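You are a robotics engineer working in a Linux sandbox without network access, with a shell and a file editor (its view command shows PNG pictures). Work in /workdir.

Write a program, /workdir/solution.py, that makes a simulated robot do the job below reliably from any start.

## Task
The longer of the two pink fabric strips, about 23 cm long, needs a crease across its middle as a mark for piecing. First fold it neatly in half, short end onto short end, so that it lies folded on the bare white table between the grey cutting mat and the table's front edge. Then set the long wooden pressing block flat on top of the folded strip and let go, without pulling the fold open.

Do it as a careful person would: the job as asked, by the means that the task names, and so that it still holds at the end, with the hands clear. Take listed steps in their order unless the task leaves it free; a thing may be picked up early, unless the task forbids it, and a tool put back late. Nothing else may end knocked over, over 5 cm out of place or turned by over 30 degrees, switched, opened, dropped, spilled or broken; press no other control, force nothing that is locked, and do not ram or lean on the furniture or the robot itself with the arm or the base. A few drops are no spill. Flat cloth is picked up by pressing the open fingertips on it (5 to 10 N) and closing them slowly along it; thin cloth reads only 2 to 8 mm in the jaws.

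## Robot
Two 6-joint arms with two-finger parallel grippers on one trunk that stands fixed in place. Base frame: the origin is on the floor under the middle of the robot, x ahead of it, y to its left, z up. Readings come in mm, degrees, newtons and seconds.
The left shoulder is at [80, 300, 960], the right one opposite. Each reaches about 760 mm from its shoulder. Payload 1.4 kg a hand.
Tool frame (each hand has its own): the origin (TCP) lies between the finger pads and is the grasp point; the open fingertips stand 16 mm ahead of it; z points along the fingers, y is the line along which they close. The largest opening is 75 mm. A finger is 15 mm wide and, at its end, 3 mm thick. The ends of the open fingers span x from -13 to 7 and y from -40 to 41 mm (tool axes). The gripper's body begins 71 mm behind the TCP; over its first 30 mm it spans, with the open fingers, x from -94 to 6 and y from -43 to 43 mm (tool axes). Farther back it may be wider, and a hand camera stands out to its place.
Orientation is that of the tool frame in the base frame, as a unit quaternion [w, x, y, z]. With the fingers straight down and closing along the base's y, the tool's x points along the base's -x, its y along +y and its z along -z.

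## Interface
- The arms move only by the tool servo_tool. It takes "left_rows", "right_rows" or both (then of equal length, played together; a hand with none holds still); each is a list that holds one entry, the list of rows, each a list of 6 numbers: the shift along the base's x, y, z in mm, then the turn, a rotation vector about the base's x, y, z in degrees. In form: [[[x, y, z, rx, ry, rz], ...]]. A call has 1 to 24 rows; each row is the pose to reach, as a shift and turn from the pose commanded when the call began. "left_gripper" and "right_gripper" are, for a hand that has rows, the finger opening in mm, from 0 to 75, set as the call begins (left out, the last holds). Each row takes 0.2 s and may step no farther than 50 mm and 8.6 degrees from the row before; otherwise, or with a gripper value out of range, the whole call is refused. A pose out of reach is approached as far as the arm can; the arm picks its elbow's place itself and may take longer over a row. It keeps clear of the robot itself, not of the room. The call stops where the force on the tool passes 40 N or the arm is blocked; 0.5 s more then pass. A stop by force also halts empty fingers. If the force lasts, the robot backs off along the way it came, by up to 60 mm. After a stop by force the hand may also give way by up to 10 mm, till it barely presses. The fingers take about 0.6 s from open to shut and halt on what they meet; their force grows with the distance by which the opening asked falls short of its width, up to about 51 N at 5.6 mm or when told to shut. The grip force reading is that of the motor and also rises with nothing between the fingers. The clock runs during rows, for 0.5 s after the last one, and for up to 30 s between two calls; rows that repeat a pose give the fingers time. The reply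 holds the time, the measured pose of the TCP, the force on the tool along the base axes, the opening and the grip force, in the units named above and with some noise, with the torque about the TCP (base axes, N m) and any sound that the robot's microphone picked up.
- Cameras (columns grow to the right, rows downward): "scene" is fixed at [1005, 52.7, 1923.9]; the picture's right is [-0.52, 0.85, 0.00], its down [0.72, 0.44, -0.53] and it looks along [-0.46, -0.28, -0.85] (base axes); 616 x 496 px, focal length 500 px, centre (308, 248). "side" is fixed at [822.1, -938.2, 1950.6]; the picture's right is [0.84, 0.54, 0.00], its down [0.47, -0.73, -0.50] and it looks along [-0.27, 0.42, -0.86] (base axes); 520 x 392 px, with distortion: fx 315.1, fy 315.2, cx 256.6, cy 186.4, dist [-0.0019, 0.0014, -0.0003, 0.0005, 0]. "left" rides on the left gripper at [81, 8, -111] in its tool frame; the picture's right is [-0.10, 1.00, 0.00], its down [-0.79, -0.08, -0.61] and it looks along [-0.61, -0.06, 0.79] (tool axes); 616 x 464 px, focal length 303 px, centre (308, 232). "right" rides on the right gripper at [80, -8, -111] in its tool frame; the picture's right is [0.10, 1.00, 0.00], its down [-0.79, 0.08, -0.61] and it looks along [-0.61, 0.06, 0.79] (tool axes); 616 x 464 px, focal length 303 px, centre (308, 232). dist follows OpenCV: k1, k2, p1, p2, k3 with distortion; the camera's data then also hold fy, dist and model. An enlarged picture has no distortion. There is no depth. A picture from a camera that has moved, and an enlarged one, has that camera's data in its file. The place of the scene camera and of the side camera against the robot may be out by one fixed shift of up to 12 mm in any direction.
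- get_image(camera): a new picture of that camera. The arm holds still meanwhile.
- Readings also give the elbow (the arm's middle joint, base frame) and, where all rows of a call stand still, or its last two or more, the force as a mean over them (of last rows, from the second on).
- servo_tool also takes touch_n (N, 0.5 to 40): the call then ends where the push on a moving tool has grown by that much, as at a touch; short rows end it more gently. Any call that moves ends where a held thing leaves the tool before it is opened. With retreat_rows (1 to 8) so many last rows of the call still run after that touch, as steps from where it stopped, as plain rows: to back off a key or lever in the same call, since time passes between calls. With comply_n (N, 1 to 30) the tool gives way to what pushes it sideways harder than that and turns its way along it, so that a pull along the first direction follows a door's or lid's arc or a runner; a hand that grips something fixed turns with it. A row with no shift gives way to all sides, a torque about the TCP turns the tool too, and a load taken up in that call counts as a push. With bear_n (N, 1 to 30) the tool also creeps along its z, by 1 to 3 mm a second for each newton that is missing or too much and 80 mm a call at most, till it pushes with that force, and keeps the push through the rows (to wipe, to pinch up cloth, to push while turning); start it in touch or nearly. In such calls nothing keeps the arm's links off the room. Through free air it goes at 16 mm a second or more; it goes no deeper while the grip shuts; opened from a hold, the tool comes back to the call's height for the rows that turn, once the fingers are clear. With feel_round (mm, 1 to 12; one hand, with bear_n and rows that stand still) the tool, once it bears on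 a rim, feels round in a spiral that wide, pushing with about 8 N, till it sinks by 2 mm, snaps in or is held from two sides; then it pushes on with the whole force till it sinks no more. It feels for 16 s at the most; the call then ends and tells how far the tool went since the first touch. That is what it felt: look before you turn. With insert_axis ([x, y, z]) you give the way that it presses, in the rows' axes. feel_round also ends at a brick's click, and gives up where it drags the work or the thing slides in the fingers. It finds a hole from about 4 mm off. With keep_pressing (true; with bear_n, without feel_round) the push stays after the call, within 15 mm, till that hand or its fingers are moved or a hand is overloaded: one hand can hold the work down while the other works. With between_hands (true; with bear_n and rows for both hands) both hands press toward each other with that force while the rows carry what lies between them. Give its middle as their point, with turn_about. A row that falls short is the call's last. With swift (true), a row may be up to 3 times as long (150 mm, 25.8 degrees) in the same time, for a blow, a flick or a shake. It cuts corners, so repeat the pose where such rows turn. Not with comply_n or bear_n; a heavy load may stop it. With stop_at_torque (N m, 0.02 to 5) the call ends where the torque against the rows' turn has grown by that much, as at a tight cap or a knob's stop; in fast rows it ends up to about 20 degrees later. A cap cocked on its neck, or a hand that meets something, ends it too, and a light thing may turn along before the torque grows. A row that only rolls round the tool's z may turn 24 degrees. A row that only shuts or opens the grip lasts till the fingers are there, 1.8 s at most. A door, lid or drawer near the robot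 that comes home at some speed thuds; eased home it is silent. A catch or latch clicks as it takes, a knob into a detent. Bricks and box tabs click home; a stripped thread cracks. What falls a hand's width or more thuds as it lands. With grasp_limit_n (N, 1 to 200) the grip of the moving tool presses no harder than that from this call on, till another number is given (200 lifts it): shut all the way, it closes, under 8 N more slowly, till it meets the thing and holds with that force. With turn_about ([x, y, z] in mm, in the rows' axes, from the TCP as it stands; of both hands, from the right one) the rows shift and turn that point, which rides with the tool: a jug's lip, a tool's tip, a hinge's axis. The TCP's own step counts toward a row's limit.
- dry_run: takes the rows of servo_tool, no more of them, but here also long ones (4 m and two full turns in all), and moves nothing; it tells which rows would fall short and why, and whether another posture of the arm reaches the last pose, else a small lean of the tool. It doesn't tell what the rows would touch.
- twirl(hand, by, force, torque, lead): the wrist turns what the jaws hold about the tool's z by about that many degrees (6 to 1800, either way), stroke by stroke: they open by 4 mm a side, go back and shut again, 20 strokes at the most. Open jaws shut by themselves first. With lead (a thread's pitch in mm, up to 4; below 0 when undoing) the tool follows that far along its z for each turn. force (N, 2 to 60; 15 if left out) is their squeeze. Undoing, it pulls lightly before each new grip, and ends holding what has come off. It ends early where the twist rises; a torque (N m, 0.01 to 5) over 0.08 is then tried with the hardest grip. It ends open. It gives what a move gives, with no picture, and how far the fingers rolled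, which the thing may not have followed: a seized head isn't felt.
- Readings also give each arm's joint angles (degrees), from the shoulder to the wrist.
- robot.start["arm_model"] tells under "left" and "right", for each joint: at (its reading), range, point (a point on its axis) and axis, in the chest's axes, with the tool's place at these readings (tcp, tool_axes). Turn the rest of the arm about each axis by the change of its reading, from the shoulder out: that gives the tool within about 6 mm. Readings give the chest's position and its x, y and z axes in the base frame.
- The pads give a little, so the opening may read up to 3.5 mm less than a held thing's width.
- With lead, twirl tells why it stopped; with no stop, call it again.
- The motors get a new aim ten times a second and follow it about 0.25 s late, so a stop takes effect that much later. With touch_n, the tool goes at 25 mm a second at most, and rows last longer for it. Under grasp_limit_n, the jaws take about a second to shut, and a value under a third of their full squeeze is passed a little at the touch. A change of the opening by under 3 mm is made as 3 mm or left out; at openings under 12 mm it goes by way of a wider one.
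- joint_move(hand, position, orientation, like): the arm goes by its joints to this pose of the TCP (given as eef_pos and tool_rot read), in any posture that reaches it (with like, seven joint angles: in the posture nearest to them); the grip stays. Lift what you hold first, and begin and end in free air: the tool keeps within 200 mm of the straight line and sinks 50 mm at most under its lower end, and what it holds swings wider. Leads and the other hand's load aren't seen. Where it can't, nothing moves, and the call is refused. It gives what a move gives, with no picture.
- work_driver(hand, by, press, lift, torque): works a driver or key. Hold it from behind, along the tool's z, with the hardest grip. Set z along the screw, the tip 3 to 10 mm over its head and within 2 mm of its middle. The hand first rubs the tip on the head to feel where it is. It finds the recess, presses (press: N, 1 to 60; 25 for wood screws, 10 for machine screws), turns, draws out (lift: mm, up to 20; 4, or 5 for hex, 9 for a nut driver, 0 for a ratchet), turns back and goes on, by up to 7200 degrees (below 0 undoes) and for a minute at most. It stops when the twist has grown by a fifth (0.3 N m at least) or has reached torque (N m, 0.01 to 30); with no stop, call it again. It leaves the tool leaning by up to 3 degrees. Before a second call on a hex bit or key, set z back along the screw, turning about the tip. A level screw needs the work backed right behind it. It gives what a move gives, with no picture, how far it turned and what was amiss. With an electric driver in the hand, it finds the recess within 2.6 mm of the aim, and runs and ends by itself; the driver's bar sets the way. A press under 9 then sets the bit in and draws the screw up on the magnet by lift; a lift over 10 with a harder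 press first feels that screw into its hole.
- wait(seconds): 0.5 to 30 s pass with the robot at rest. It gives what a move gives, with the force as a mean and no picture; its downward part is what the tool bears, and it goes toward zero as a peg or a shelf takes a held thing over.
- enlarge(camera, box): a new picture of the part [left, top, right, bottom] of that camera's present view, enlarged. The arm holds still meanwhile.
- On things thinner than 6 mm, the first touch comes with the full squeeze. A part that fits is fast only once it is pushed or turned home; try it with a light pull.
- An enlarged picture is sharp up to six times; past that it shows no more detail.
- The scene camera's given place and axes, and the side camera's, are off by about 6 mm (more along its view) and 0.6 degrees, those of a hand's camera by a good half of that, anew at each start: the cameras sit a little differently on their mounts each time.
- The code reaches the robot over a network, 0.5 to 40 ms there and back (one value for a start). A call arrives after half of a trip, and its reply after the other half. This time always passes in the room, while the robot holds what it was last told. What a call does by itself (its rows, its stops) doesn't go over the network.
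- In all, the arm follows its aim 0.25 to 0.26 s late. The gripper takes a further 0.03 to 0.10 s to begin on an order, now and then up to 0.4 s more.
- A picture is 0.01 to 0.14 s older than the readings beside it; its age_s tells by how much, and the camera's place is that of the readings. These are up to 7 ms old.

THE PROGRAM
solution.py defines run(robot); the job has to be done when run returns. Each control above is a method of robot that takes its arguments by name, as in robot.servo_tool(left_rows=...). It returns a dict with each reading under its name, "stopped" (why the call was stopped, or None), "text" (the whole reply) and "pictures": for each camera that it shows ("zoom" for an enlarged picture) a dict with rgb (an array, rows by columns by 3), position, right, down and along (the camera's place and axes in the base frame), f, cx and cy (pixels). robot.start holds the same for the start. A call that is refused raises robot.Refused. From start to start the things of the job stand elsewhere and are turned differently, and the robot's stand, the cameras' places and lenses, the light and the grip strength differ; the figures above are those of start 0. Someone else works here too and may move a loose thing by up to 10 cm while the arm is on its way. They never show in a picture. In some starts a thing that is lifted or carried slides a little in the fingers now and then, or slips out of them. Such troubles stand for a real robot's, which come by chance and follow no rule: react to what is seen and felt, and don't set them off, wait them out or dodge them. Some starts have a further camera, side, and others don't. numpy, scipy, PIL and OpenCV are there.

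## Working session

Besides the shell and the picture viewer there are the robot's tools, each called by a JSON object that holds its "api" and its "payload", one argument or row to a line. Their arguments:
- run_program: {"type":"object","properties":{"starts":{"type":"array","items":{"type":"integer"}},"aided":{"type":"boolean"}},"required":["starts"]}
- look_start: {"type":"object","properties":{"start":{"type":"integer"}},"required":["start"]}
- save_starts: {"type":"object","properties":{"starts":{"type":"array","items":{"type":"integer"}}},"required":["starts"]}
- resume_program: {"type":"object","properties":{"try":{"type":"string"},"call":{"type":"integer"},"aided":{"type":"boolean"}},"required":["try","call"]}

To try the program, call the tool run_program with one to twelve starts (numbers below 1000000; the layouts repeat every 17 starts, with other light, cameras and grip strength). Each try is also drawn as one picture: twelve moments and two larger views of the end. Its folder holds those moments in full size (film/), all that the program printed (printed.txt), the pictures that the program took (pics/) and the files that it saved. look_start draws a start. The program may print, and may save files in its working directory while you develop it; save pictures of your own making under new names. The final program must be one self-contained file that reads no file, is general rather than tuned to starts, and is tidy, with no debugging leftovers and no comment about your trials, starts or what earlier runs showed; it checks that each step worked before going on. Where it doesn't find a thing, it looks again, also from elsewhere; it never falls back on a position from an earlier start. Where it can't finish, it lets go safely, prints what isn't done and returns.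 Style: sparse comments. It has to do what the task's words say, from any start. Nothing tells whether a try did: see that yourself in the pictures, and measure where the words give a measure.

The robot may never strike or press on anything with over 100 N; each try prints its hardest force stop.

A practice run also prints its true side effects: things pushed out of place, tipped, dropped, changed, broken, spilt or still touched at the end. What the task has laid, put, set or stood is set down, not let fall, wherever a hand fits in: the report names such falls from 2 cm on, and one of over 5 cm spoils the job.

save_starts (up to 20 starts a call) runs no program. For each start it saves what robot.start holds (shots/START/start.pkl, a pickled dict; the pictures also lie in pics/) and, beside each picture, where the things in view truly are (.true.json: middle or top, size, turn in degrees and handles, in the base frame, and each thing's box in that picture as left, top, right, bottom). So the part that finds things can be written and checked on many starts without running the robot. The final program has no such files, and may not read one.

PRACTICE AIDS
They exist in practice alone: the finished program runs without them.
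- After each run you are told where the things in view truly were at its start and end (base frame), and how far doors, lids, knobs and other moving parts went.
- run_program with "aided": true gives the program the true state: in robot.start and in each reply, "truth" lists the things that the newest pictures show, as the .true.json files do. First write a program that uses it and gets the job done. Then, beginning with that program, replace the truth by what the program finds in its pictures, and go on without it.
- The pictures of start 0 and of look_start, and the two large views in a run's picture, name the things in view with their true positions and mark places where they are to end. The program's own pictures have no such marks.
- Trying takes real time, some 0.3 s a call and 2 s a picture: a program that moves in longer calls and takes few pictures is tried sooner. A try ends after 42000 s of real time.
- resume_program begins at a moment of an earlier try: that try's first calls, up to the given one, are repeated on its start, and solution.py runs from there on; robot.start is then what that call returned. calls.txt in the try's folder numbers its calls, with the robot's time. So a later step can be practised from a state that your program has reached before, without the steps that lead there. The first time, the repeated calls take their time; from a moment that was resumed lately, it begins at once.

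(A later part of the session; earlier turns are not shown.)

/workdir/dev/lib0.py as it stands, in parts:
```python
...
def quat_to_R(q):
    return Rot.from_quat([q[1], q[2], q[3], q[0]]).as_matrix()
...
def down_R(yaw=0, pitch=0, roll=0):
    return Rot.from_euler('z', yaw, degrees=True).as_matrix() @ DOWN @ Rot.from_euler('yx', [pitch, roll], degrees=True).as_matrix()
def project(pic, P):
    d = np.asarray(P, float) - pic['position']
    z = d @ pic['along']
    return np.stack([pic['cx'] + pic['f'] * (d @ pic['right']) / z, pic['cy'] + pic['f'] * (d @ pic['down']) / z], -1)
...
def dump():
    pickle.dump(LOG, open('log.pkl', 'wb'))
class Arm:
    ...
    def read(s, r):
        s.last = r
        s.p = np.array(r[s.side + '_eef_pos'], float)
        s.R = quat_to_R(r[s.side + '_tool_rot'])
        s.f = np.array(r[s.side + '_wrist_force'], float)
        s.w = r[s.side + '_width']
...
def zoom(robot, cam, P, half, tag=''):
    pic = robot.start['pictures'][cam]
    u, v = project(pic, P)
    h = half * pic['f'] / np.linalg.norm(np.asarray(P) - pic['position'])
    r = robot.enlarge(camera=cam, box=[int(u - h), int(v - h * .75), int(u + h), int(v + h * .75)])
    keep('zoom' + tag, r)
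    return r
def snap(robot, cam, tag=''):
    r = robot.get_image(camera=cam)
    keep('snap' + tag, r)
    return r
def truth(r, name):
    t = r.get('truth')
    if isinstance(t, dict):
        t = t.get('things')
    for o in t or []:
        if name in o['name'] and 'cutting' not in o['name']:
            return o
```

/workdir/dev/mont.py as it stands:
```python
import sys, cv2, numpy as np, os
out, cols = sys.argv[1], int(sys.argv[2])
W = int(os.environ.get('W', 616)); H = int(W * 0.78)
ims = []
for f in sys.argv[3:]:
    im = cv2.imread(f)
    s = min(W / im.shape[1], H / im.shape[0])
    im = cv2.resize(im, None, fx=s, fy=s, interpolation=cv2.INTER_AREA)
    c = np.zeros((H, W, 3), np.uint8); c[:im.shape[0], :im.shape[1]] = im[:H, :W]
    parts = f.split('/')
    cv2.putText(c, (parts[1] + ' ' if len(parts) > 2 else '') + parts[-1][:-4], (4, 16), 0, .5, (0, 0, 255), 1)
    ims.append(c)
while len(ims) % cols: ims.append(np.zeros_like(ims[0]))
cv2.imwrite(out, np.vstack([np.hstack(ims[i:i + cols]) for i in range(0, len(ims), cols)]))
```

View /workdir/tmp/a.png

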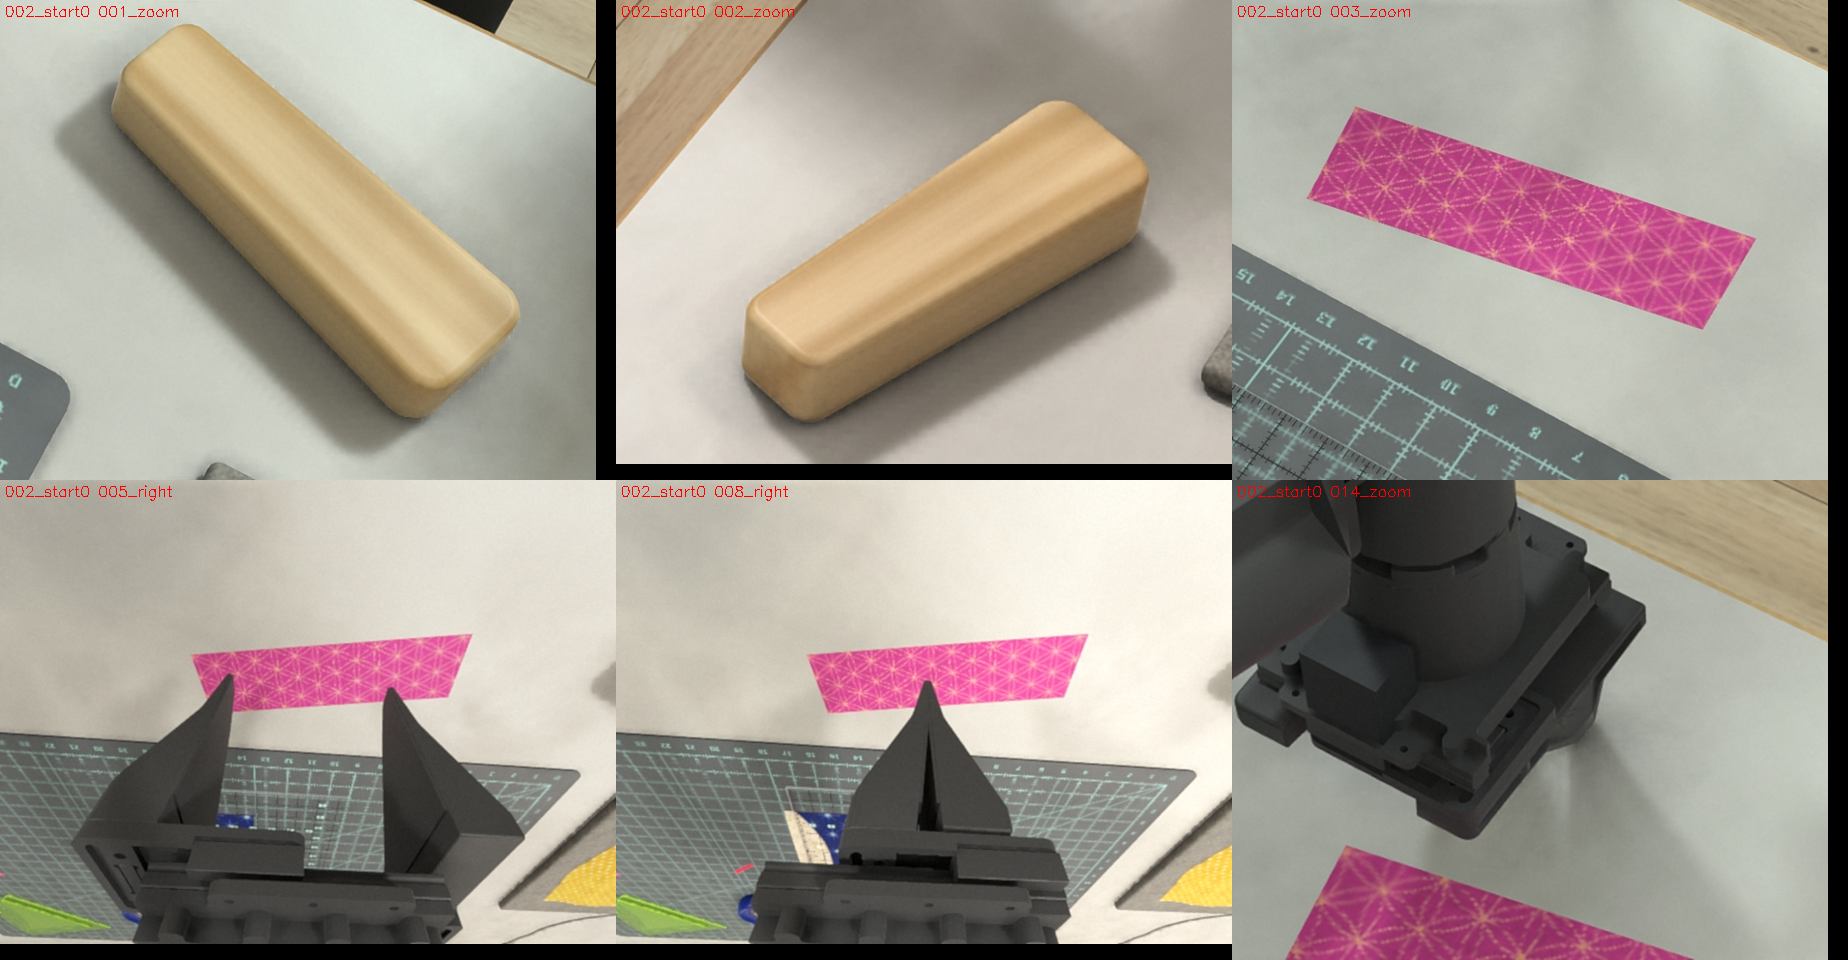

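```bash
cd /workdir; cat > dev/kin.py <<'EOF'
class Kin:
    def __init__(s, start, side):
        m = start['arm_model'][side]
        s.use = [i for i, (lo, hi) in enumerate(m['range']) if hi > lo]
        C, c = np.array(start['chest axes'], float).T, np.array(start['chest position'], float)
        s.q0 = np.array(m['at'], float)[s.use]
        s.lo, s.hi = np.array(m['range'], float)[s.use].T
        s.pt = np.array(m['point'], float)[s.use] @ C.T + c
        s.ax = np.array(m['axis'], float)[s.use] @ C.T
        s.ax /= np.linalg.norm(s.ax, axis=1)[:, None]
        s.tcp = C @ np.array(m['tcp'], float) + c
        s.R0 = Rot.from_matrix(C @ np.array(m['tool_axes'], float).T).as_matrix()
    def fk(s, q):
        R, t, pts, axs = np.eye(3), np.zeros(3), [], []
        for Ri, p, a in zip(Rot.from_rotvec(s.ax * np.radians(q - s.q0)[:, None]).as_matrix(), s.pt, s.ax):
            pts.append(R @ p + t); axs.append(R @ a)
            R, t = R @ Ri, R @ (p - Ri @ p) + t
        return R @ s.tcp + t, R @ s.R0, np.array(pts), np.array(axs)
    def ik(s, p, R, q=None):
        q = s.q0.copy() if q is None else np.array(q, float)
        for _ in range(40):
            P, Q, pts, axs = s.fk(q)
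            e = np.r_[p - P, 200 * Rot.from_matrix(R @ Q.T).as_rotvec()]
            if np.linalg.norm(e) < .1:
                return q, min((q - s.lo).min(), (s.hi - q).min())
            J = np.vstack([np.cross(axs, P - pts).T, 200 * axs.T])
            d = np.degrees(np.linalg.solve(J.T @ J + 50 * np.eye(6), J.T @ e))
            q = q + d * min(1, 20 / np.abs(d).max())
        return q, -99.
EOF
cat > tmp/t1.py <<'EOF'
exec(open('dev/lib0.py').read()); exec(open('dev/kin.py').read())
np.set_printoptions(precision=1, suppress=True, linewidth=150)
s=pickle.load(open('shots/0/start.pkl','rb'))
K=Kin(s,'right')
print(K.fk(np.array([-18.1, 25.1, 85.4, 69.8, 89.8, -18.1]))[:2])
for name,p,yaw in [('endR',[487,-420,896],10),('endR8',[487,-470,896],10),('mid',[470,-320,1000],10),('endL',[452,-215,896],10),('blk0',[446,33,905],-19-0),('blk0',[446,33,905],71),('blk0',[446,33,905],-109),('blk5',[500,-15,905],92),('blk5',[500,-15,905],-88),('blk5',[500,-15,960],-88),('put',[462,-262,905],100),('put',[462,-262,905],-80),('put',[480,-375,905],100),('put',[480,-375,905],-80)]:
    for pitch in (-30,-15,0,15,30):
        q,m=K.ik(np.array(p,float),down_R(yaw,pitch))
        print(name,yaw,pitch,down_R(yaw,pitch)[:,2].round(2),q,round(m,1))
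L=pickle.load(open('runs/002_start0/log.pkl','rb'))
pic=[r for t,r in L if t=='snap'][1]['pictures']['right']
C=np.array([[458.0, -436.0, 880.0], [520.0, -425.0, 880.0], [482.0, -204.0, 880.0], [420.0, -207.0, 880.0]])
print(project(pic,C))
EOF
python3 tmp/t1.py
```

```text
(array([ 378.6, -418. ,  929.4]), array([[-1., -0., -0.],
       [-0.,  1.,  0.],
       [ 0.,  0., -1.]]))
endR 10 -30 [ 0.5  0.1 -0.9] [-18.5  24.2  96.3  32.5  76.2 -25.1] 55.5
endR 10 -15 [ 0.2  0.  -1. ] [-15.7  36.1  75.2  55.1  83.6 -24.9] 32.9
endR 10 0 [ 0.  0. -1.] [-13.4  53.4  46.   80.5  90.  -23.4] 7.5
endR 10 15 [-0.2 -0.  -1. ] [-11.6  65.6  28.6  98.6  95.6 -21.1] -99.0
endR 10 30 [-0.5 -0.1 -0.9] [-10.1  71.3  25.8 109.3 100.2 -18.2] -99.0
endR8 10 -30 [ 0.5  0.1 -0.9] [-24.9  28.5  89.8  36.4  73.4 -31.2] 51.6
endR8 10 -15 [ 0.2  0.  -1. ] [-21.7  40.4  68.   58.7  82.2 -30.9] 29.3
endR8 10 0 [ 0.  0. -1.] [-19.   60.4  33.   86.7  90.  -29. ] 1.3
endR8 10 15 [-0.2 -0.  -1. ] [-16.8  67.6  25.2  99.3  96.8 -26.3] -99.0
endR8 10 30 [-0.5 -0.1 -0.9] [-15.1  72.1  24.3 108.8 102.6 -22.8] -99.0
mid 10 -30 [ 0.5  0.1 -0.9] [ -4.3  12.8  87.9  50.   82.9 -12.5] 38.0
mid 10 -15 [ 0.2  0.  -1. ] [ -2.8  28.   64.2  73.2  86.7 -12.4] 14.8
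mid 10 0 [ 0.  0. -1.] [ -1.6  55.8  16.4 107.8  90.  -11.6] -19.8
mid 10 15 [-0.2 -0.  -1. ] [ -0.6  56.7  24.  112.9  92.8 -10.3] -99.0
mid 10 30 [-0.5 -0.1 -0.9] [  0.2  62.7  22.4 122.9  95.1  -8.7] -99.0
endL 10 -30 [ 0.5  0.1 -0.9] [ 12.5  13.9 110.8  25.3  91.3   2.2] 62.7
endL 10 -15 [ 0.2  0.  -1. ] [12.2 26.  91.  48.  90.6  2.2] 40.0
endL 10 0 [ 0.  0. -1.] [12.  41.2 67.7 71.1 90.   2. ] 16.9
endL 10 15 [-0.2 -0.  -1. ] [ 11.8  63.7  31.1 100.2  89.5   1.8] -12.2
endL 10 30 [-0.5 -0.1 -0.9] [ 11.7  80.2   7.1 121.7  89.1   1.5] -99.0
blk0 -19 -30 [ 0.5 -0.2 -0.9] [ 45.4  48.8  52.9  64.2 116.8  61. ] 23.8
blk0 -19 -15 [ 0.2 -0.1 -1. ] [ 40.8  66.5  17.6  88.2 102.9  59. ] -0.2
blk0 -19 0 [ 0.  0. -1.] [36.7 73.2  7.1 98.6 89.9 55.8] -99.0
blk0 -19 15 [-0.2  0.1 -1. ] [ 33.   80.5  -2.8 108.3  77.8  52.3] -99.0
blk0 -19 30 [-0.5  0.2 -0.9] [30.1 68.7 28.9 99.2 67.  47.1] -99.0
blk0 71 -30 [ 0.2  0.5 -0.9] [ 38.   39.6  70.   44.5  74.2 -29.3] 43.5
blk0 71 -15 [ 0.1  0.2 -1. ] [ 40.8  58.9  32.9  75.2  82.5 -29.4] 12.8
blk0 71 0 [ 0.  0. -1.] [ 43.1  74.6   5.   98.8  90.  -28. ] -99.0
blk0 71 15 [-0.1 -0.2 -1. ] [ 45.1  79.6   0.9 109.9  96.7 -25.6] -99.0
blk0 71 30 [-0.2 -0.5 -0.9] [ 46.6  84.4  -2.3 120.  102.5 -22.2] -99.0
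blk0 -109 -30 [-0.2 -0.5 -0.9] [ 43.1  65.1  27.5 111.4 103.7 154.8] -99.0
blk0 -109 -15 [-0.1 -0.2 -1. ] [ 40.8  59.9  32.3  97.8  97.5 150.5] -99.0
blk0 -109 0 [ 0.  0. -1.] [ 38.1  49.3  51.4  79.2  90.  147.1] -29.1
blk0 -109 15 [ 0.1  0.2 -1. ] [ 35.1  35.8  78.8  53.1  81.3 145.1] -27.1
blk0 -109 30 [ 0.2  0.5 -0.9] [ 32.2  28.6  97.8  29.3  71.8 145.2] -27.2
blk5 92 -30 [-0.   0.5 -0.9] [ 28.5  53.9  43.7  68.   63.4 -60. ] 20.0
blk5 92 -15 [-0.   0.3 -1. ] [ 32.9  76.9  -3.   96.9  77.2 -58.1] -99.0
blk5 92 0 [ 0.  0. -1.] [ 37.   79.1  -5.2 101.2  90.3 -55.8] -99.0
blk5 92 15 [ 0.  -0.3 -1. ] [ 40.4  64.9  29.7  90.9 102.1 -52. ] -99.0
blk5 92 30 [ 0.  -0.5 -0.9] [ 43.5  66.   32.6  92.2 114.  -49.8] -99.0
blk5 -88 -30 [ 0.  -0.5 -0.9] [ 36.9  75.1   6.1 114.6 114.4 128.1] -99.0
blk5 -88 -15 [ 0.  -0.3 -1. ] [ 33.   74.9   2.6 109.  102.8 121.8] -99.0
blk5 -88 0 [ 0.  0. -1.] [ 28.6  69.   13.8  97.1  90.  116.7] -99.0
blk5 -88 15 [-0.   0.3 -1. ] [ 24.2  51.3  51.8  71.1  76.1 113. ] 5.0
blk5 -88 30 [-0.   0.5 -0.9] [ 20.2  46.5  66.8  56.4  61.7 110.8] 7.2
blk5 -88 -30 [ 0.  -0.5 -0.9] [ 36.9  73.7  -2.4 122.2 114.6 127.5] -99.0
blk5 -88 -15 [ 0.  -0.3 -1. ] [ 32.9  60.   22.3 103.6 102.8 121.7] -99.0
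blk5 -88 0 [ 0.  0. -1.] [ 28.6  55.4  30.   93.1  89.9 116.9] -99.0
blk5 -88 15 [-0.   0.3 -1. ] [ 24.2  55.   32.3  86.9  76.1 113. ] 1.1
blk5 -88 30 [-0.   0.5 -0.9] [ 20.2  45.5  56.1  68.2  61.7 110.8] 7.2
put 100 -30 [-0.1  0.5 -0.9] [  -0.9   34.1   77.5   74.7   60.6 -102.5] 13.3
put 100 -15 [-0.   0.2 -1. ] [  5.3  30.9  80.9  69.4  75.1 -94.8] 18.6
put 100 0 [ 0.  0. -1.] [ 11.7  30.5  82.9  66.6  90.  -88.3] 21.4
put 100 15 [ 0.  -0.2 -1. ] [ 17.5  32.6  83.6  65.8 104.9 -82.2] 22.2
put 100 30 [ 0.1 -0.5 -0.9] [ 22.5  37.1  82.9  67.2 119.2 -75.7] 20.8
put -80 -30 [ 0.1 -0.5 -0.9] [ 11.8  30.8  82.5  67.8 120.   92.1] 20.2
put -80 -15 [ 0.  -0.2 -1. ] [  5.5  30.2  82.1  66.5 105.   85.3] 21.5
put -80 0 [ 0.  0. -1.] [-0.7 32.1 80.4 67.5 90.  79.3] 20.5
put -80 15 [-0.   0.2 -1. ] [-6.3 36.4 77.5 70.4 75.6 73.1] 17.6
put -80 30 [-0.1  0.5 -0.9] [-10.9  42.8  73.4  75.4  62.2  66.2] 12.6
put 100 -30 [-0.1  0.5 -0.9] [ -15.6   46.    58.    90.1   63.2 -118.9] -2.1
put 100 -15 [-0.   0.2 -1. ] [ -10.2   37.8   70.    77.5   75.9 -110.8] 7.2
put 100 0 [ 0.  0. -1.] [  -4.4   33.    79.    68.    90.  -104.4] 13.6
put 100 15 [ 0.  -0.2 -1. ] [  1.3  31.2  85.8  60.7 104.8 -99. ] 19.0
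put 100 30 [ 0.1 -0.5 -0.9] [  6.4  32.1  90.8  55.  119.9 -94.2] 23.8
put -80 -30 [ 0.1 -0.5 -0.9] [ -4.2  30.6  83.   58.3 119.   73.7] 29.7
put -80 -15 [ 0.  -0.2 -1. ] [-10.1  34.3  75.7  64.8 104.1  69.3] 23.2
put -80 0 [ 0.  0. -1.] [-15.5  40.6  66.6  72.8  90.   64.5] 15.2
put -80 15 [-0.   0.2 -1. ] [-20.1  49.5  55.2  83.   77.1  59. ] 5.0
put -80 30 [-0.1  0.5 -0.9] [-23.8  61.8  39.1  96.9  65.4  52.3] -8.9
[[185.4 167. ]
 [206.9 226.4]
 [443.  212.4]
 [468.4 149.3]]
```

```bash
cd /workdir; cat > dev/vis0.py <<'EOF'
def pink_mask(rgb):
    c = cv2.GaussianBlur(rgb, (0, 0), .7).astype(np.float32)
    r, g, b = c[..., 0], c[..., 1], c[..., 2]
    m = ((r - g) > .22 * r + 4) & ((b - g) > .02 * r)
    m = cv2.morphologyEx(m.astype(np.uint8), cv2.MORPH_CLOSE, np.ones((5, 5), np.uint8))
    return m
def quad(mask):
    cs = cv2.findContours(mask, cv2.RETR_EXTERNAL, cv2.CHAIN_APPROX_NONE)[0]
    c = max(cs, key=cv2.contourArea)
    h = cv2.convexHull(c)
    for e in np.linspace(.005, .1, 40):
        q = cv2.approxPolyDP(h, e * cv2.arcLength(h, True), True)
        if len(q) <= 4: break
    q = q[:, 0].astype(float); P = c[:, 0].astype(float)
    lines = []
    for a, b in zip(q, np.roll(q, -1, 0)):
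        L = np.linalg.norm(b - a); t = (b - a) / L; n = np.array([-t[1], t[0]])
        s = (P - a) @ t; d = (P - a) @ n
        Q = P[(abs(d) < 2.5) & (s > .1 * L) & (s < .9 * L)]
        vx, vy, x, y = cv2.fitLine(Q.astype(np.float32), cv2.DIST_HUBER, 0, .01, .01).ravel()
        lines.append(np.cross([x, y, 1], [x + vx, y + vy, 1]))
    X = np.array([np.cross(lines[i - 1], lines[i]) for i in range(4)])
    return X[:, :2] / X[:, 2:]
def to_plane(pic, uv, z):
    uv = np.asarray(uv, float)
    d = pic['along'] + (uv[..., :1] - pic['cx']) / pic['f'] * pic['right'] + (uv[..., 1:] - pic['cy']) / pic['f'] * pic['down']
    return pic['position'] + d * (z - pic['position'][2]) / d[..., 2:]
EOF
cat > tmp/t2.py <<'EOF'
for f in ('lib0','kin','vis0'): exec(open(f'dev/{f}.py').read())
np.set_printoptions(precision=1, suppress=True, linewidth=150)
L=pickle.load(open('runs/002_start0/log.pkl','rb'))
C=np.array([[458.0, -436.0, 880.0], [520.0, -425.0, 880.0], [482.0, -204.0, 880.0], [420.0, -207.0, 880.0]])
z=[r for t,r in L if t=='zoom'][2]['pictures']['zoom']
print(to_plane(z,quad(pink_mask(z['rgb'])),880))
pic=[r for t,r in L if t=='snap'][1]['pictures']['right']
q=quad(pink_mask(pic['rgb'])); pr=project(pic,C)
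q=np.array([q[np.argmin(np.linalg.norm(q-p,axis=1))] for p in pr]); print(q,pr); print(to_plane(pic,q,880))
Km=np.array([[pic['f'],0,pic['cx']],[0,pic['f'],pic['cy']],[0,0,1]])
R=np.array([pic['right'],pic['down'],pic['along']])
ok,rv,tv=cv2.solvePnP(C,q,Km,None,cv2.Rodrigues(R)[0],(-R@pic['position']).reshape(3,1),True)
R2=cv2.Rodrigues(rv)[0]; print((-R2.T@tv).ravel()-pic['position'],Rot.from_matrix(R2.T@R).as_rotvec(degrees=True))
s=pickle.load(open('shots/0/start.pkl','rb'))
ims=[]
for i in (0,1,2,3,4,5):
    s=pickle.load(open(f'shots/{i}/start.pkl','rb')); p=s['pictures']['right']
    R=quat_to_R(s['right_tool_rot']); t=np.array(s['right_eef_pos'])
    print(i,p['f'],p['rgb'].shape,R.T@(p['position']-t),project(p,np.array([t+R@[x,y,16] for y in (-37.5,37.5) for x in (0,7)])).ravel())
    im=cv2.resize(p['rgb'][170:250,200:420,::-1],None,fx=4,fy=4,interpolation=cv2.INTER_CUBIC)
    for y in (-37.5,37.5):
        for x in (-13,0,7):
            u=(project(p,t+R@[x,y,16])-[200,170]+.5)*4
            cv2.circle(im,tuple(int(a) for a in u),3,(0,0,255),-1)
    ims.append(im)
cv2.imwrite('tmp/a.png',np.vstack([np.hstack(ims[i:i+2]) for i in (0,2,4)]))
EOF
python3 tmp/t2.py
```

```text
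[[ 509.7 -438.4  880. ]
 [ 446.2 -450.   880. ]
 [ 405.4 -217.7  880. ]
 [ 468.9 -214.4  880. ]]
[[191.7 178.1]
 [211.8 232.7]
 [447.  216.6]
 [471.8 153.3]] [[185.4 167. ]
 [206.9 226.4]
 [443.  212.4]
 [468.4 149.3]]
[[ 468.1 -432.2  880. ]
 [ 527.4 -421.1  880. ]
 [ 486.3 -198.4  880. ]
 [ 423.1 -202.8  880. ]]
[-9.7  2.5 -3.7] [-0.5 -0.9 -1.6]
0 302.6 (464, 616, 3) [  80.3   -8.6 -110.4] [233.  198.  232.2 185.3 384.1 210.8 387.8 198.9]
1 302.6 (464, 616, 3) [  80.    -8.8 -110.6] [232.4 197.8 231.6 185.1 383.5 210.4 387.1 198.5]
2 302.6 (464, 616, 3) [  80.6   -8.7 -110.9] [233.1 198.5 232.3 185.9 383.6 211.  387.2 199.1]
3 302.6 (464, 616, 3) [  80.2   -7.4 -110.6] [230.5 197.4 229.6 184.7 381.7 210.  385.2 198. ]
4 302.6 (464, 616, 3) [  80.1   -7.1 -111. ] [229.8 197.3 228.9 184.7 380.8 210.1 384.3 198.2]
5 302.6 (464, 616, 3) [  80.3   -6.9 -111. ] [229.6 197.6 228.7 184.9 380.5 210.2 384.  198.3]
```

View /workdir/tmp/a.png

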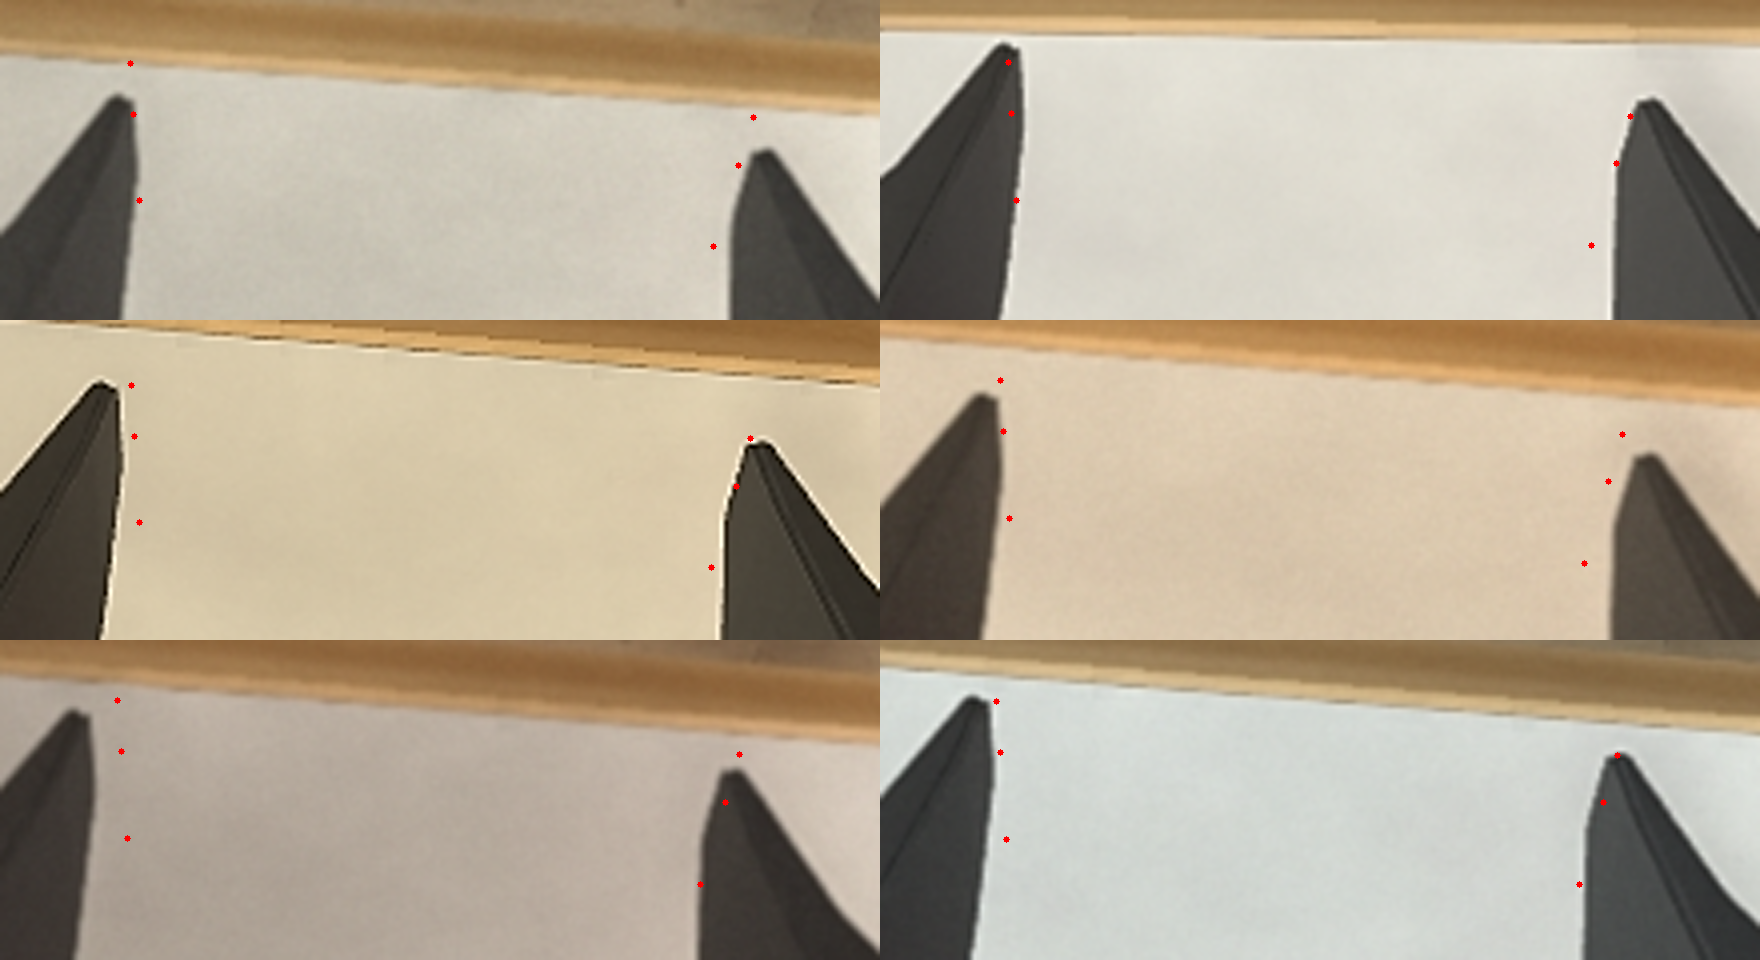

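```bash
cd /workdir; cat > dev/lib1.py <<'EOF'
np.set_printoptions(precision=1, suppress=True, linewidth=200)
class Hand:
    def __init__(s, robot, side):
        s.robot, s.side = robot, side
        s.kin = Kin(robot.start, side) if 'arm_model' in robot.start else None
        s.read(robot.start)
    def read(s, r):
        s.last = r
        s.p = np.array(r[s.side + '_eef_pos'], float)
        s.R = quat_to_R(r[s.side + '_tool_rot'])
        s.f = np.array(r.get(s.side + '_mean force', r[s.side + '_wrist_force']), float)
        s.w = r[s.side + '_width']
    def tip(s):
        return s.p + s.R @ TIP
    def rows(s, poses, grip=None, tag='', **kw):
        rows = [list(map(float, np.r_[p - s.p, Rot.from_matrix(R @ s.R.T).as_rotvec(degrees=True)])) for p, R in poses]
        a = {s.side + '_rows': [rows]}
        if grip is not None:
            a[s.side + '_gripper'] = float(grip)
        r = s.robot.servo_tool(**a, **kw)
        s.read(r)
        e = Rot.from_matrix(s.R @ poses[-1][1].T).as_rotvec(degrees=True)
        if tag:
            print(f"{tag}: t={r['time']} tip={s.tip()} err={s.p-poses[-1][0]} rerr={e} F={s.f} w={s.w} gf={r[s.side+'_finger_force']} {(r['stopped'] or '')[:70]} {'REACH' if 'out of reach' in r['text'] else ''}")
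        return r
    def move(s, tip=None, R=None, step=30, astep=6, hold=0, **kw):
        t0, R0 = s.tip(), s.R
        tip = t0 if tip is None else np.array(tip, float)
        R = R0 if R is None else R
        rv = Rot.from_matrix(R @ R0.T).as_rotvec()
        n = int(max(1, np.ceil(np.linalg.norm(tip - t0) / step), np.ceil(np.degrees(np.linalg.norm(rv)) / astep)))
        Rs = [Rot.from_rotvec(rv * k / n).as_matrix() @ R0 for k in range(1, n + 1)]
        poses = [(t0 + (tip - t0) * (k + 1) / n - Rs[k] @ TIP, Rs[k]) for k in range(n)]
        return s.path(poses + [poses[-1]] * hold, **kw)
    def path(s, poses, **kw):
        for i in range(0, len(poses), 24):
            r = s.rows(poses[i:i + 24], **kw)
            if r['stopped']:
                break
        return r
    def goto(s, tip, R, tol=1., n=4, **kw):
        s.move(tip, R, **kw)
        for _ in range(n):
            if np.linalg.norm(s.tip() - tip) < tol:
                break
            s.move(tip, R, **kw)
TIP = np.array([0, 0, 16.])
def views(robot, P, half=110):
    for cam in ('scene', 'side'):
        if cam in robot.start['pictures']:
            zoom(robot, cam, P, half)
def cloth(r):
    c = truth(r, 'pink')
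    if c: print('   cloth', c['own_corners'], c['top_z'], c['lies_open'])
EOF
cat > dev/e2.py <<'EOF'
def run(robot):
    A = Hand(robot, 'right')
    C = np.array(truth(robot.start, 'pink')['own_corners'])
    e0, e1 = C[:2].mean(0), C[2:].mean(0)
    u = (e1 - e0) / np.linalg.norm(e1 - e0)
    yaw = np.degrees(np.arctan2(u[1], u[0])) - 90
    R = down_R(yaw, -12)
    OPEN = 30
    A.move([380, -420, 1000], R, tag='go', grip=OPEN)
    g = e0 + u * (OPEN / 2 + 5)
    A.goto(g + [0, 0, 25], R, tag='hover')
    snap(robot, 'right')
    A.move(g + [0, 0, -20], R, step=3, touch_n=4, tag='touch')
    snap(robot, 'right')
    A.move(hold=4, bear_n=7, tag='bear')
    A.move(hold=8, bear_n=7, grip=0, tag='close')
    snap(robot, 'right')
    A.move(A.tip() + [0, 0, 40] + u * 10, R, step=8, tag='lift')
    cloth(snap(robot, 'right'))
    views(robot, g + [0, 40, 20])
    poses = []
    L = np.linalg.norm(e1 - g)
    A.move((e0 + e1) / 2 + [0, 0, 85], R, step=10, tag='mid')
    cloth(snap(robot, 'right'))
    views(robot, g + [0, 80, 20])
    A.move(e1 - u * 45 + [0, 0, 40], R, step=10, tag='over')
    cloth(snap(robot, 'right'))
    views(robot, g + [0, 140, 20])
    A.move(e1 - u * 20 + [0, 0, 10], R, step=5, tag='down')
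    cloth(snap(robot, 'right'))
    A.move(hold=4, grip=30, tag='open')
    cloth(snap(robot, 'right'))
    A.move(A.tip() + [0, 0, 60], R, step=8, tag='up')
    cloth(snap(robot, 'right'))
    A.move([380, -420, 1000], R, tag='go')
    views(robot, g + [0, 140, 0])
    dump()
EOF
cat dev/lib0.py dev/kin.py dev/vis0.py dev/lib1.py dev/e2.py > solution.py
```

```text
(no output)
```

{"api": "run_program", "payload": {
  "starts": [14],
  "aided": true
}}

```text
start 14: the program ran to its end; ended at 26 s after 33 calls; force stops 0; side effects: none; picture: runs/003_start14/film.png
truly, at the start (base frame, mm): long pink fabric strip middle [470.0, -318.0, 880.0], its own corners [[458.0, -436.0, 880.0], [520.0, -425.0, 880.0], [482.0, -204.0, 880.0], [420.0, -207.0, 880.0]], 100% lying open; cutting table front strip top [425.0, -500.0, 880.0], turned -90.0 degrees; wooden pressing clapper middle [417.0, -139.0, 900.0], turned -112.0 degrees
truly, at the end (base frame, mm): long pink fabric strip middle [470.0, -318.0, 880.0], its own corners [[457.0, -436.0, 880.0], [520.0, -426.0, 880.0], [482.0, -204.0, 880.0], [420.0, -207.0, 880.0]], 100% lying open; cutting table front strip top [425.0, -500.0, 880.0], turned -90.0 degrees; wooden pressing clapper middle [417.0, -139.0, 900.0], turned -112.0 degrees; clear quilting ruler middle [792.0, -378.0, 885.0], turned -90.0 degrees
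487.6 -408.6  907.8] err=[1.8 2.1 2.7] rerr=[ 0.3 -0.4  0.1] F=[-8.9  2.4 -2.6] w=30.5 gf=0.1  
hover: t=4.0 tip=[ 489.2 -410.2  907.5] err=[3.3 0.6 2.4] rerr=[-0.2 -0.7  0.1] F=[-4.6  1.3  0. ] w=30.5 gf=0.0  
hover: t=4.7 tip=[ 485.2 -410.2  902. ] err=[-0.4  0.5 -3. ] rerr=[ 0.   0.1 -0.1] F=[-5.9  1.  -1.5] w=30.5 gf=0.1  
hover: t=5.4 tip=[ 484.9 -410.1  903.7] err=[-0.7  0.6 -1.3] rerr=[ 0.   0.2 -0.1] F=[-6.1  0.8 -1. ] w=30.5 gf=0.2  
hover: t=6.1 tip=[ 484.7 -411.   904.1] err=[-0.9 -0.3 -0.9] rerr=[0.1 0.3 0.2] F=[-1.7  1.1 -1.1] w=30.5 gf=0.0  
touch: t=7.3 tip=[ 486.2 -411.2  903.4] err=[ 0.5 -0.5 43.3] rerr=[ 0.  -0.1  0.3] F=[-0.4 -0.4 -0.2] w=30.5 gf=0.1 stopped in row 3 (right hand): the force on the tool changed by as muc 
bear: t=8.8 tip=[ 490.8 -411.4  894.6] err=[ 4.5 -0.2 -8.8] rerr=[-0.1 -0.3  0.1] F=[-1.9  0.5  1.6] w=30.5 gf=0.1  
close: t=11.3 tip=[ 493.1 -411.5  883.3] err=[  2.3   0.  -11.3] rerr=[-0.1 -0.2 -0. ] F=[ 1.1 -0.8  4.7] w=0.0 gf=39.2  
lift: t=13.0 tip=[ 491.4 -402.2  907.7] err=[  0.   -0.6 -15.5] rerr=[ 0.1  0.3 -0.1] F=[ 1.2 -0.6 -0.9] w=0.0 gf=39.2  
   cloth [[457.0, -436.0, 880.0], [520.0, -426.0, 880.0], [482.0, -204.0, 880.0], [420.0, -207.0, 880.0]] 880.0 1.0
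mid: t=15.8 tip=[ 468.6 -316.7  956.9] err=[-1.   1.3 -8.1] rerr=[ 0.4  1.5 -0.2] F=[ 3.1 -1.4 -0.2] w=0.0 gf=39.7  
   cloth [[457.0, -436.0, 880.0], [520.0, -426.0, 880.0], [482.0, -204.0, 880.0], [420.0, -207.0, 880.0]] 880.0 1.0
over: t=17.9 tip=[ 459.1 -250.   923.9] err=[ 0.5 -0.1  3.8] rerr=[-0.1 -0.3 -0. ] F=[8.1 0.4 0.7] w=0.0 gf=39.3  
   cloth [[457.0, -436.0, 880.0], [520.0, -426.0, 880.0], [482.0, -204.0, 880.0], [420.0, -207.0, 880.0]] 880.0 1.0
down: t=20.3 tip=[ 456.1 -225.2  896.8] err=[ 1.4 -0.   6.7] rerr=[ 0. -1. -0.] F=[-0.1 -1.   2.6] w=0.0 gf=38.6  
   cloth [[457.0, -436.0, 880.0], [520.0, -426.0, 880.0], [482.0, -204.0, 880.0], [420.0, -207.0, 880.0]] 880.0 1.0
open: t=22.1 tip=[ 456.1 -225.1  896.8] err=[0.  0.2 0. ] rerr=[-0.1 -0.   0.1] F=[-1.6 -0.9  0.5] w=30.0 gf=0.0  
   cloth [[457.0, -436.0, 880.0], [520.0, -426.0, 880.0], [482.0, -204.0, 880.0], [420.0, -207.0, 880.0]] 880.0 1.0
up: t=24.2 tip=[ 456.3 -225.5  955.8] err=[ 0.1 -0.4 -1.1] rerr=[-0.2 -0.5 -0. ] F=[-7.2 -2.3 -3.1] w=30.0 gf=0.1  
   cloth [[457.0, -436.0, 880.0], [520.0, -426.0, 880.0], [482.0, -204.0, 880.0], [420.0, -207.0, 880.0]] 880.0 1.0
go: t=26.3 tip=[ 381.3 -419.7  994.7] err=[ 1.7  0.4 -5.3] rerr=[-0.1  1.4 -0.1] F=[ 5.5 -1.   1.3] w=30.0 gf=0.0
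```

```bash
cd /workdir; cat >> dev/lib1.py <<'EOF'
def land(A, force=7, rows=8):
    for _ in range(6):
        z = A.tip()[2]
        A.move(hold=rows, bear_n=force, tag='bear')
        if z - A.tip()[2] < .7:
            break
EOF
python3 - <<'EOF'
s=open('dev/e2.py').read()
s=s.replace("""    A.goto(g + [0, 0, 25], R, tag='hover')
    snap(robot, 'right')
    A.move(g + [0, 0, -20], R, step=3, touch_n=4, tag='touch')
    snap(robot, 'right')
    A.move(hold=4, bear_n=7, tag='bear')
""","""    A.goto(g - R[:, 2] * 15, R, tag='hover')
    snap(robot, 'right')
    land(A)
    snap(robot, 'right')
""")
open('dev/e2.py','w').write(s)
EOF
cat dev/lib0.py dev/kin.py dev/vis0.py dev/lib1.py dev/e2.py > solution.py
```

```text
(no output)
```

{"api": "run_program", "payload": {
  "starts": [14],
  "aided": true
}}

```text
start 14: the program ran to its end; ended at 29 s after 33 calls; force stops 0; side effects: none; picture: runs/004_start14/film.png
truly, at the start (base frame, mm): long pink fabric strip middle [470.0, -318.0, 880.0], its own corners [[458.0, -436.0, 880.0], [520.0, -425.0, 880.0], [482.0, -204.0, 880.0], [420.0, -207.0, 880.0]], 100% lying open; cutting table front strip top [425.0, -500.0, 880.0], turned -90.0 degrees; wooden pressing clapper middle [417.0, -139.0, 900.0], turned -112.0 degrees
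truly, at the end (base frame, mm): long pink fabric strip middle [459.0, -258.0, 883.0], its own corners [[423.0, -225.0, 903.0], [483.0, -216.0, 896.0], [481.0, -209.0, 880.0], [421.0, -209.0, 880.0]], 48% lying open; cutting table front strip top [425.0, -500.0, 880.0], turned -90.0 degrees; wooden pressing clapper middle [417.0, -139.0, 900.0], turned -112.0 degrees; clear quilting ruler middle [792.0, -378.0, 885.0], turned -90.0 degrees
 rerr=[-0.2  0.4 -0.2] F=[-5.   1.3 -2.9] w=30.5 gf=0.0  
hover: t=3.5 tip=[ 484.6 -409.8  897.5] err=[2.  1.4 2.8] rerr=[ 0.5 -0.2  0.4] F=[-6.9  1.9 -1.3] w=30.5 gf=0.1  
hover: t=4.2 tip=[ 486.1 -411.7  895.8] err=[ 3.4 -0.3  1.1] rerr=[-0.  -0.6 -0. ] F=[ 4.7 -0.8  1.9] w=30.5 gf=0.0  
hover: t=4.9 tip=[ 483.6 -410.9  892.7] err=[ 1.   0.4 -1.9] rerr=[0.1 0.  0. ] F=[ 0.9 -1.   0.3] w=30.5 gf=0.1  
hover: t=5.6 tip=[ 481.4 -411.5  891.2] err=[-1.1 -0.1 -3.4] rerr=[-0.1  0.5 -0. ] F=[ 4.4 -1.4  0. ] w=30.5 gf=0.0  
hover: t=6.3 tip=[ 481.2 -411.6  891.5] err=[-1.3 -0.3 -3.1] rerr=[ 0.   0.4 -0. ] F=[ 3.9 -1.7 -0.9] w=30.5 gf=0.0  
bear: t=8.6 tip=[ 486.1 -411.9  883.4] err=[ 4.6 -0.2 -8.2] rerr=[-0.3 -1.1 -0. ] F=[ 1.2 -1.1  3.8] w=30.5 gf=0.0  
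bear: t=10.9 tip=[ 486.2 -412.   882.9] err=[ 0.2  0.  -0.5] rerr=[-0.1  0.1 -0.1] F=[ 2.1 -1.1  8.4] w=30.5 gf=0.1  
close: t=14.4 tip=[ 489.9 -412.7  882.8] err=[ 3.4 -0.5 -0.1] rerr=[-0.7 -0.9 -0.3] F=[-0.4 -0.5  9.2] w=1.7 gf=58.6  
lift: t=16.2 tip=[ 486.7 -403.2  901.5] err=[ -1.3  -0.4 -21.3] rerr=[0.2 0.5 0.1] F=[-5.7  1.8 -1.2] w=1.4 gf=57.4  
   cloth [[462.0, -424.0, 895.0], [516.0, -402.0, 898.0], [481.0, -211.0, 880.0], [421.0, -209.0, 880.0]] 915.0 0.9
mid: t=18.9 tip=[ 471.6 -316.   957. ] err=[ 2.   1.8 -8. ] rerr=[0.7 1.5 0.1] F=[ 9.9 -0.6  1.4] w=1.4 gf=57.7  
   cloth [[447.0, -340.0, 951.0], [500.0, -317.0, 951.0], [480.0, -209.0, 880.0], [421.0, -209.0, 880.0]] 968.0 0.58
over: t=21.1 tip=[ 458.6 -249.2  922.8] err=[0.2 0.7 2.8] rerr=[ 0.   0.4 -0.2] F=[5.3 0.3 1.8] w=1.4 gf=58.4  
   cloth [[434.0, -275.0, 916.0], [488.0, -253.0, 917.0], [480.0, -209.0, 880.0], [421.0, -209.0, 880.0]] 934.0 0.48
down: t=23.5 tip=[ 453.2 -226.1  891.7] err=[-1.2 -0.9  1.6] rerr=[ 0.3 -0.2  0.2] F=[5.2 0.3 0.5] w=1.4 gf=58.5  
   cloth [[428.0, -251.0, 884.0], [483.0, -230.0, 887.0], [481.0, -209.0, 880.0], [421.0, -209.0, 880.0]] 904.0 0.47
open: t=25.2 tip=[ 452.5 -225.9  889.1] err=[-0.8  0.3 -2.6] rerr=[-0.3 -0.1  0.1] F=[ 1.8 -0.5 -0.6] w=29.4 gf=0.0  
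   cloth [[423.0, -238.0, 902.0], [484.0, -225.0, 898.0], [480.0, -209.0, 880.0], [421.0, -209.0, 880.0]] 902.0 0.48
up: t=27.3 tip=[ 452.3 -226.   945.2] err=[-0.1 -0.1 -3.8] rerr=[-0.2  0.1  0.3] F=[ 0.1 -1.3 -1.4] w=29.4 gf=0.0  
   cloth [[423.0, -225.0, 903.0], [483.0, -216.0, 896.0], [481.0, -209.0, 880.0], [421.0, -209.0, 880.0]] 903.0 0.48
go: t=29.4 tip=[ 382.9 -417.7 1000.3] err=[3.  2.3 0.3] rerr=[0.1 0.4 0. ] F=[ 1.1  0.8 -0.9] w=29.4 gf=0.0
```

```bash
cd /workdir; P=runs/004_start14/pics; ls $P | grep png | tr '\n' ' '; W=460 python3 dev/mont.py tmp/a.png 4 $(ls $P/*.png | grep -v 000_)
```

```text
000_left.png 000_right.png 000_scene.png 000_side.png 008_right.png 012_right.png 014_right.png 017_right.png 018_zoom.png 019_zoom.png 021_right.png 022_zoom.png 023_zoom.png 025_right.png 026_zoom.png 027_zoom.png 030_right.png 032_right.png 034_right.png 037_zoom.png 038_zoom.png 
```

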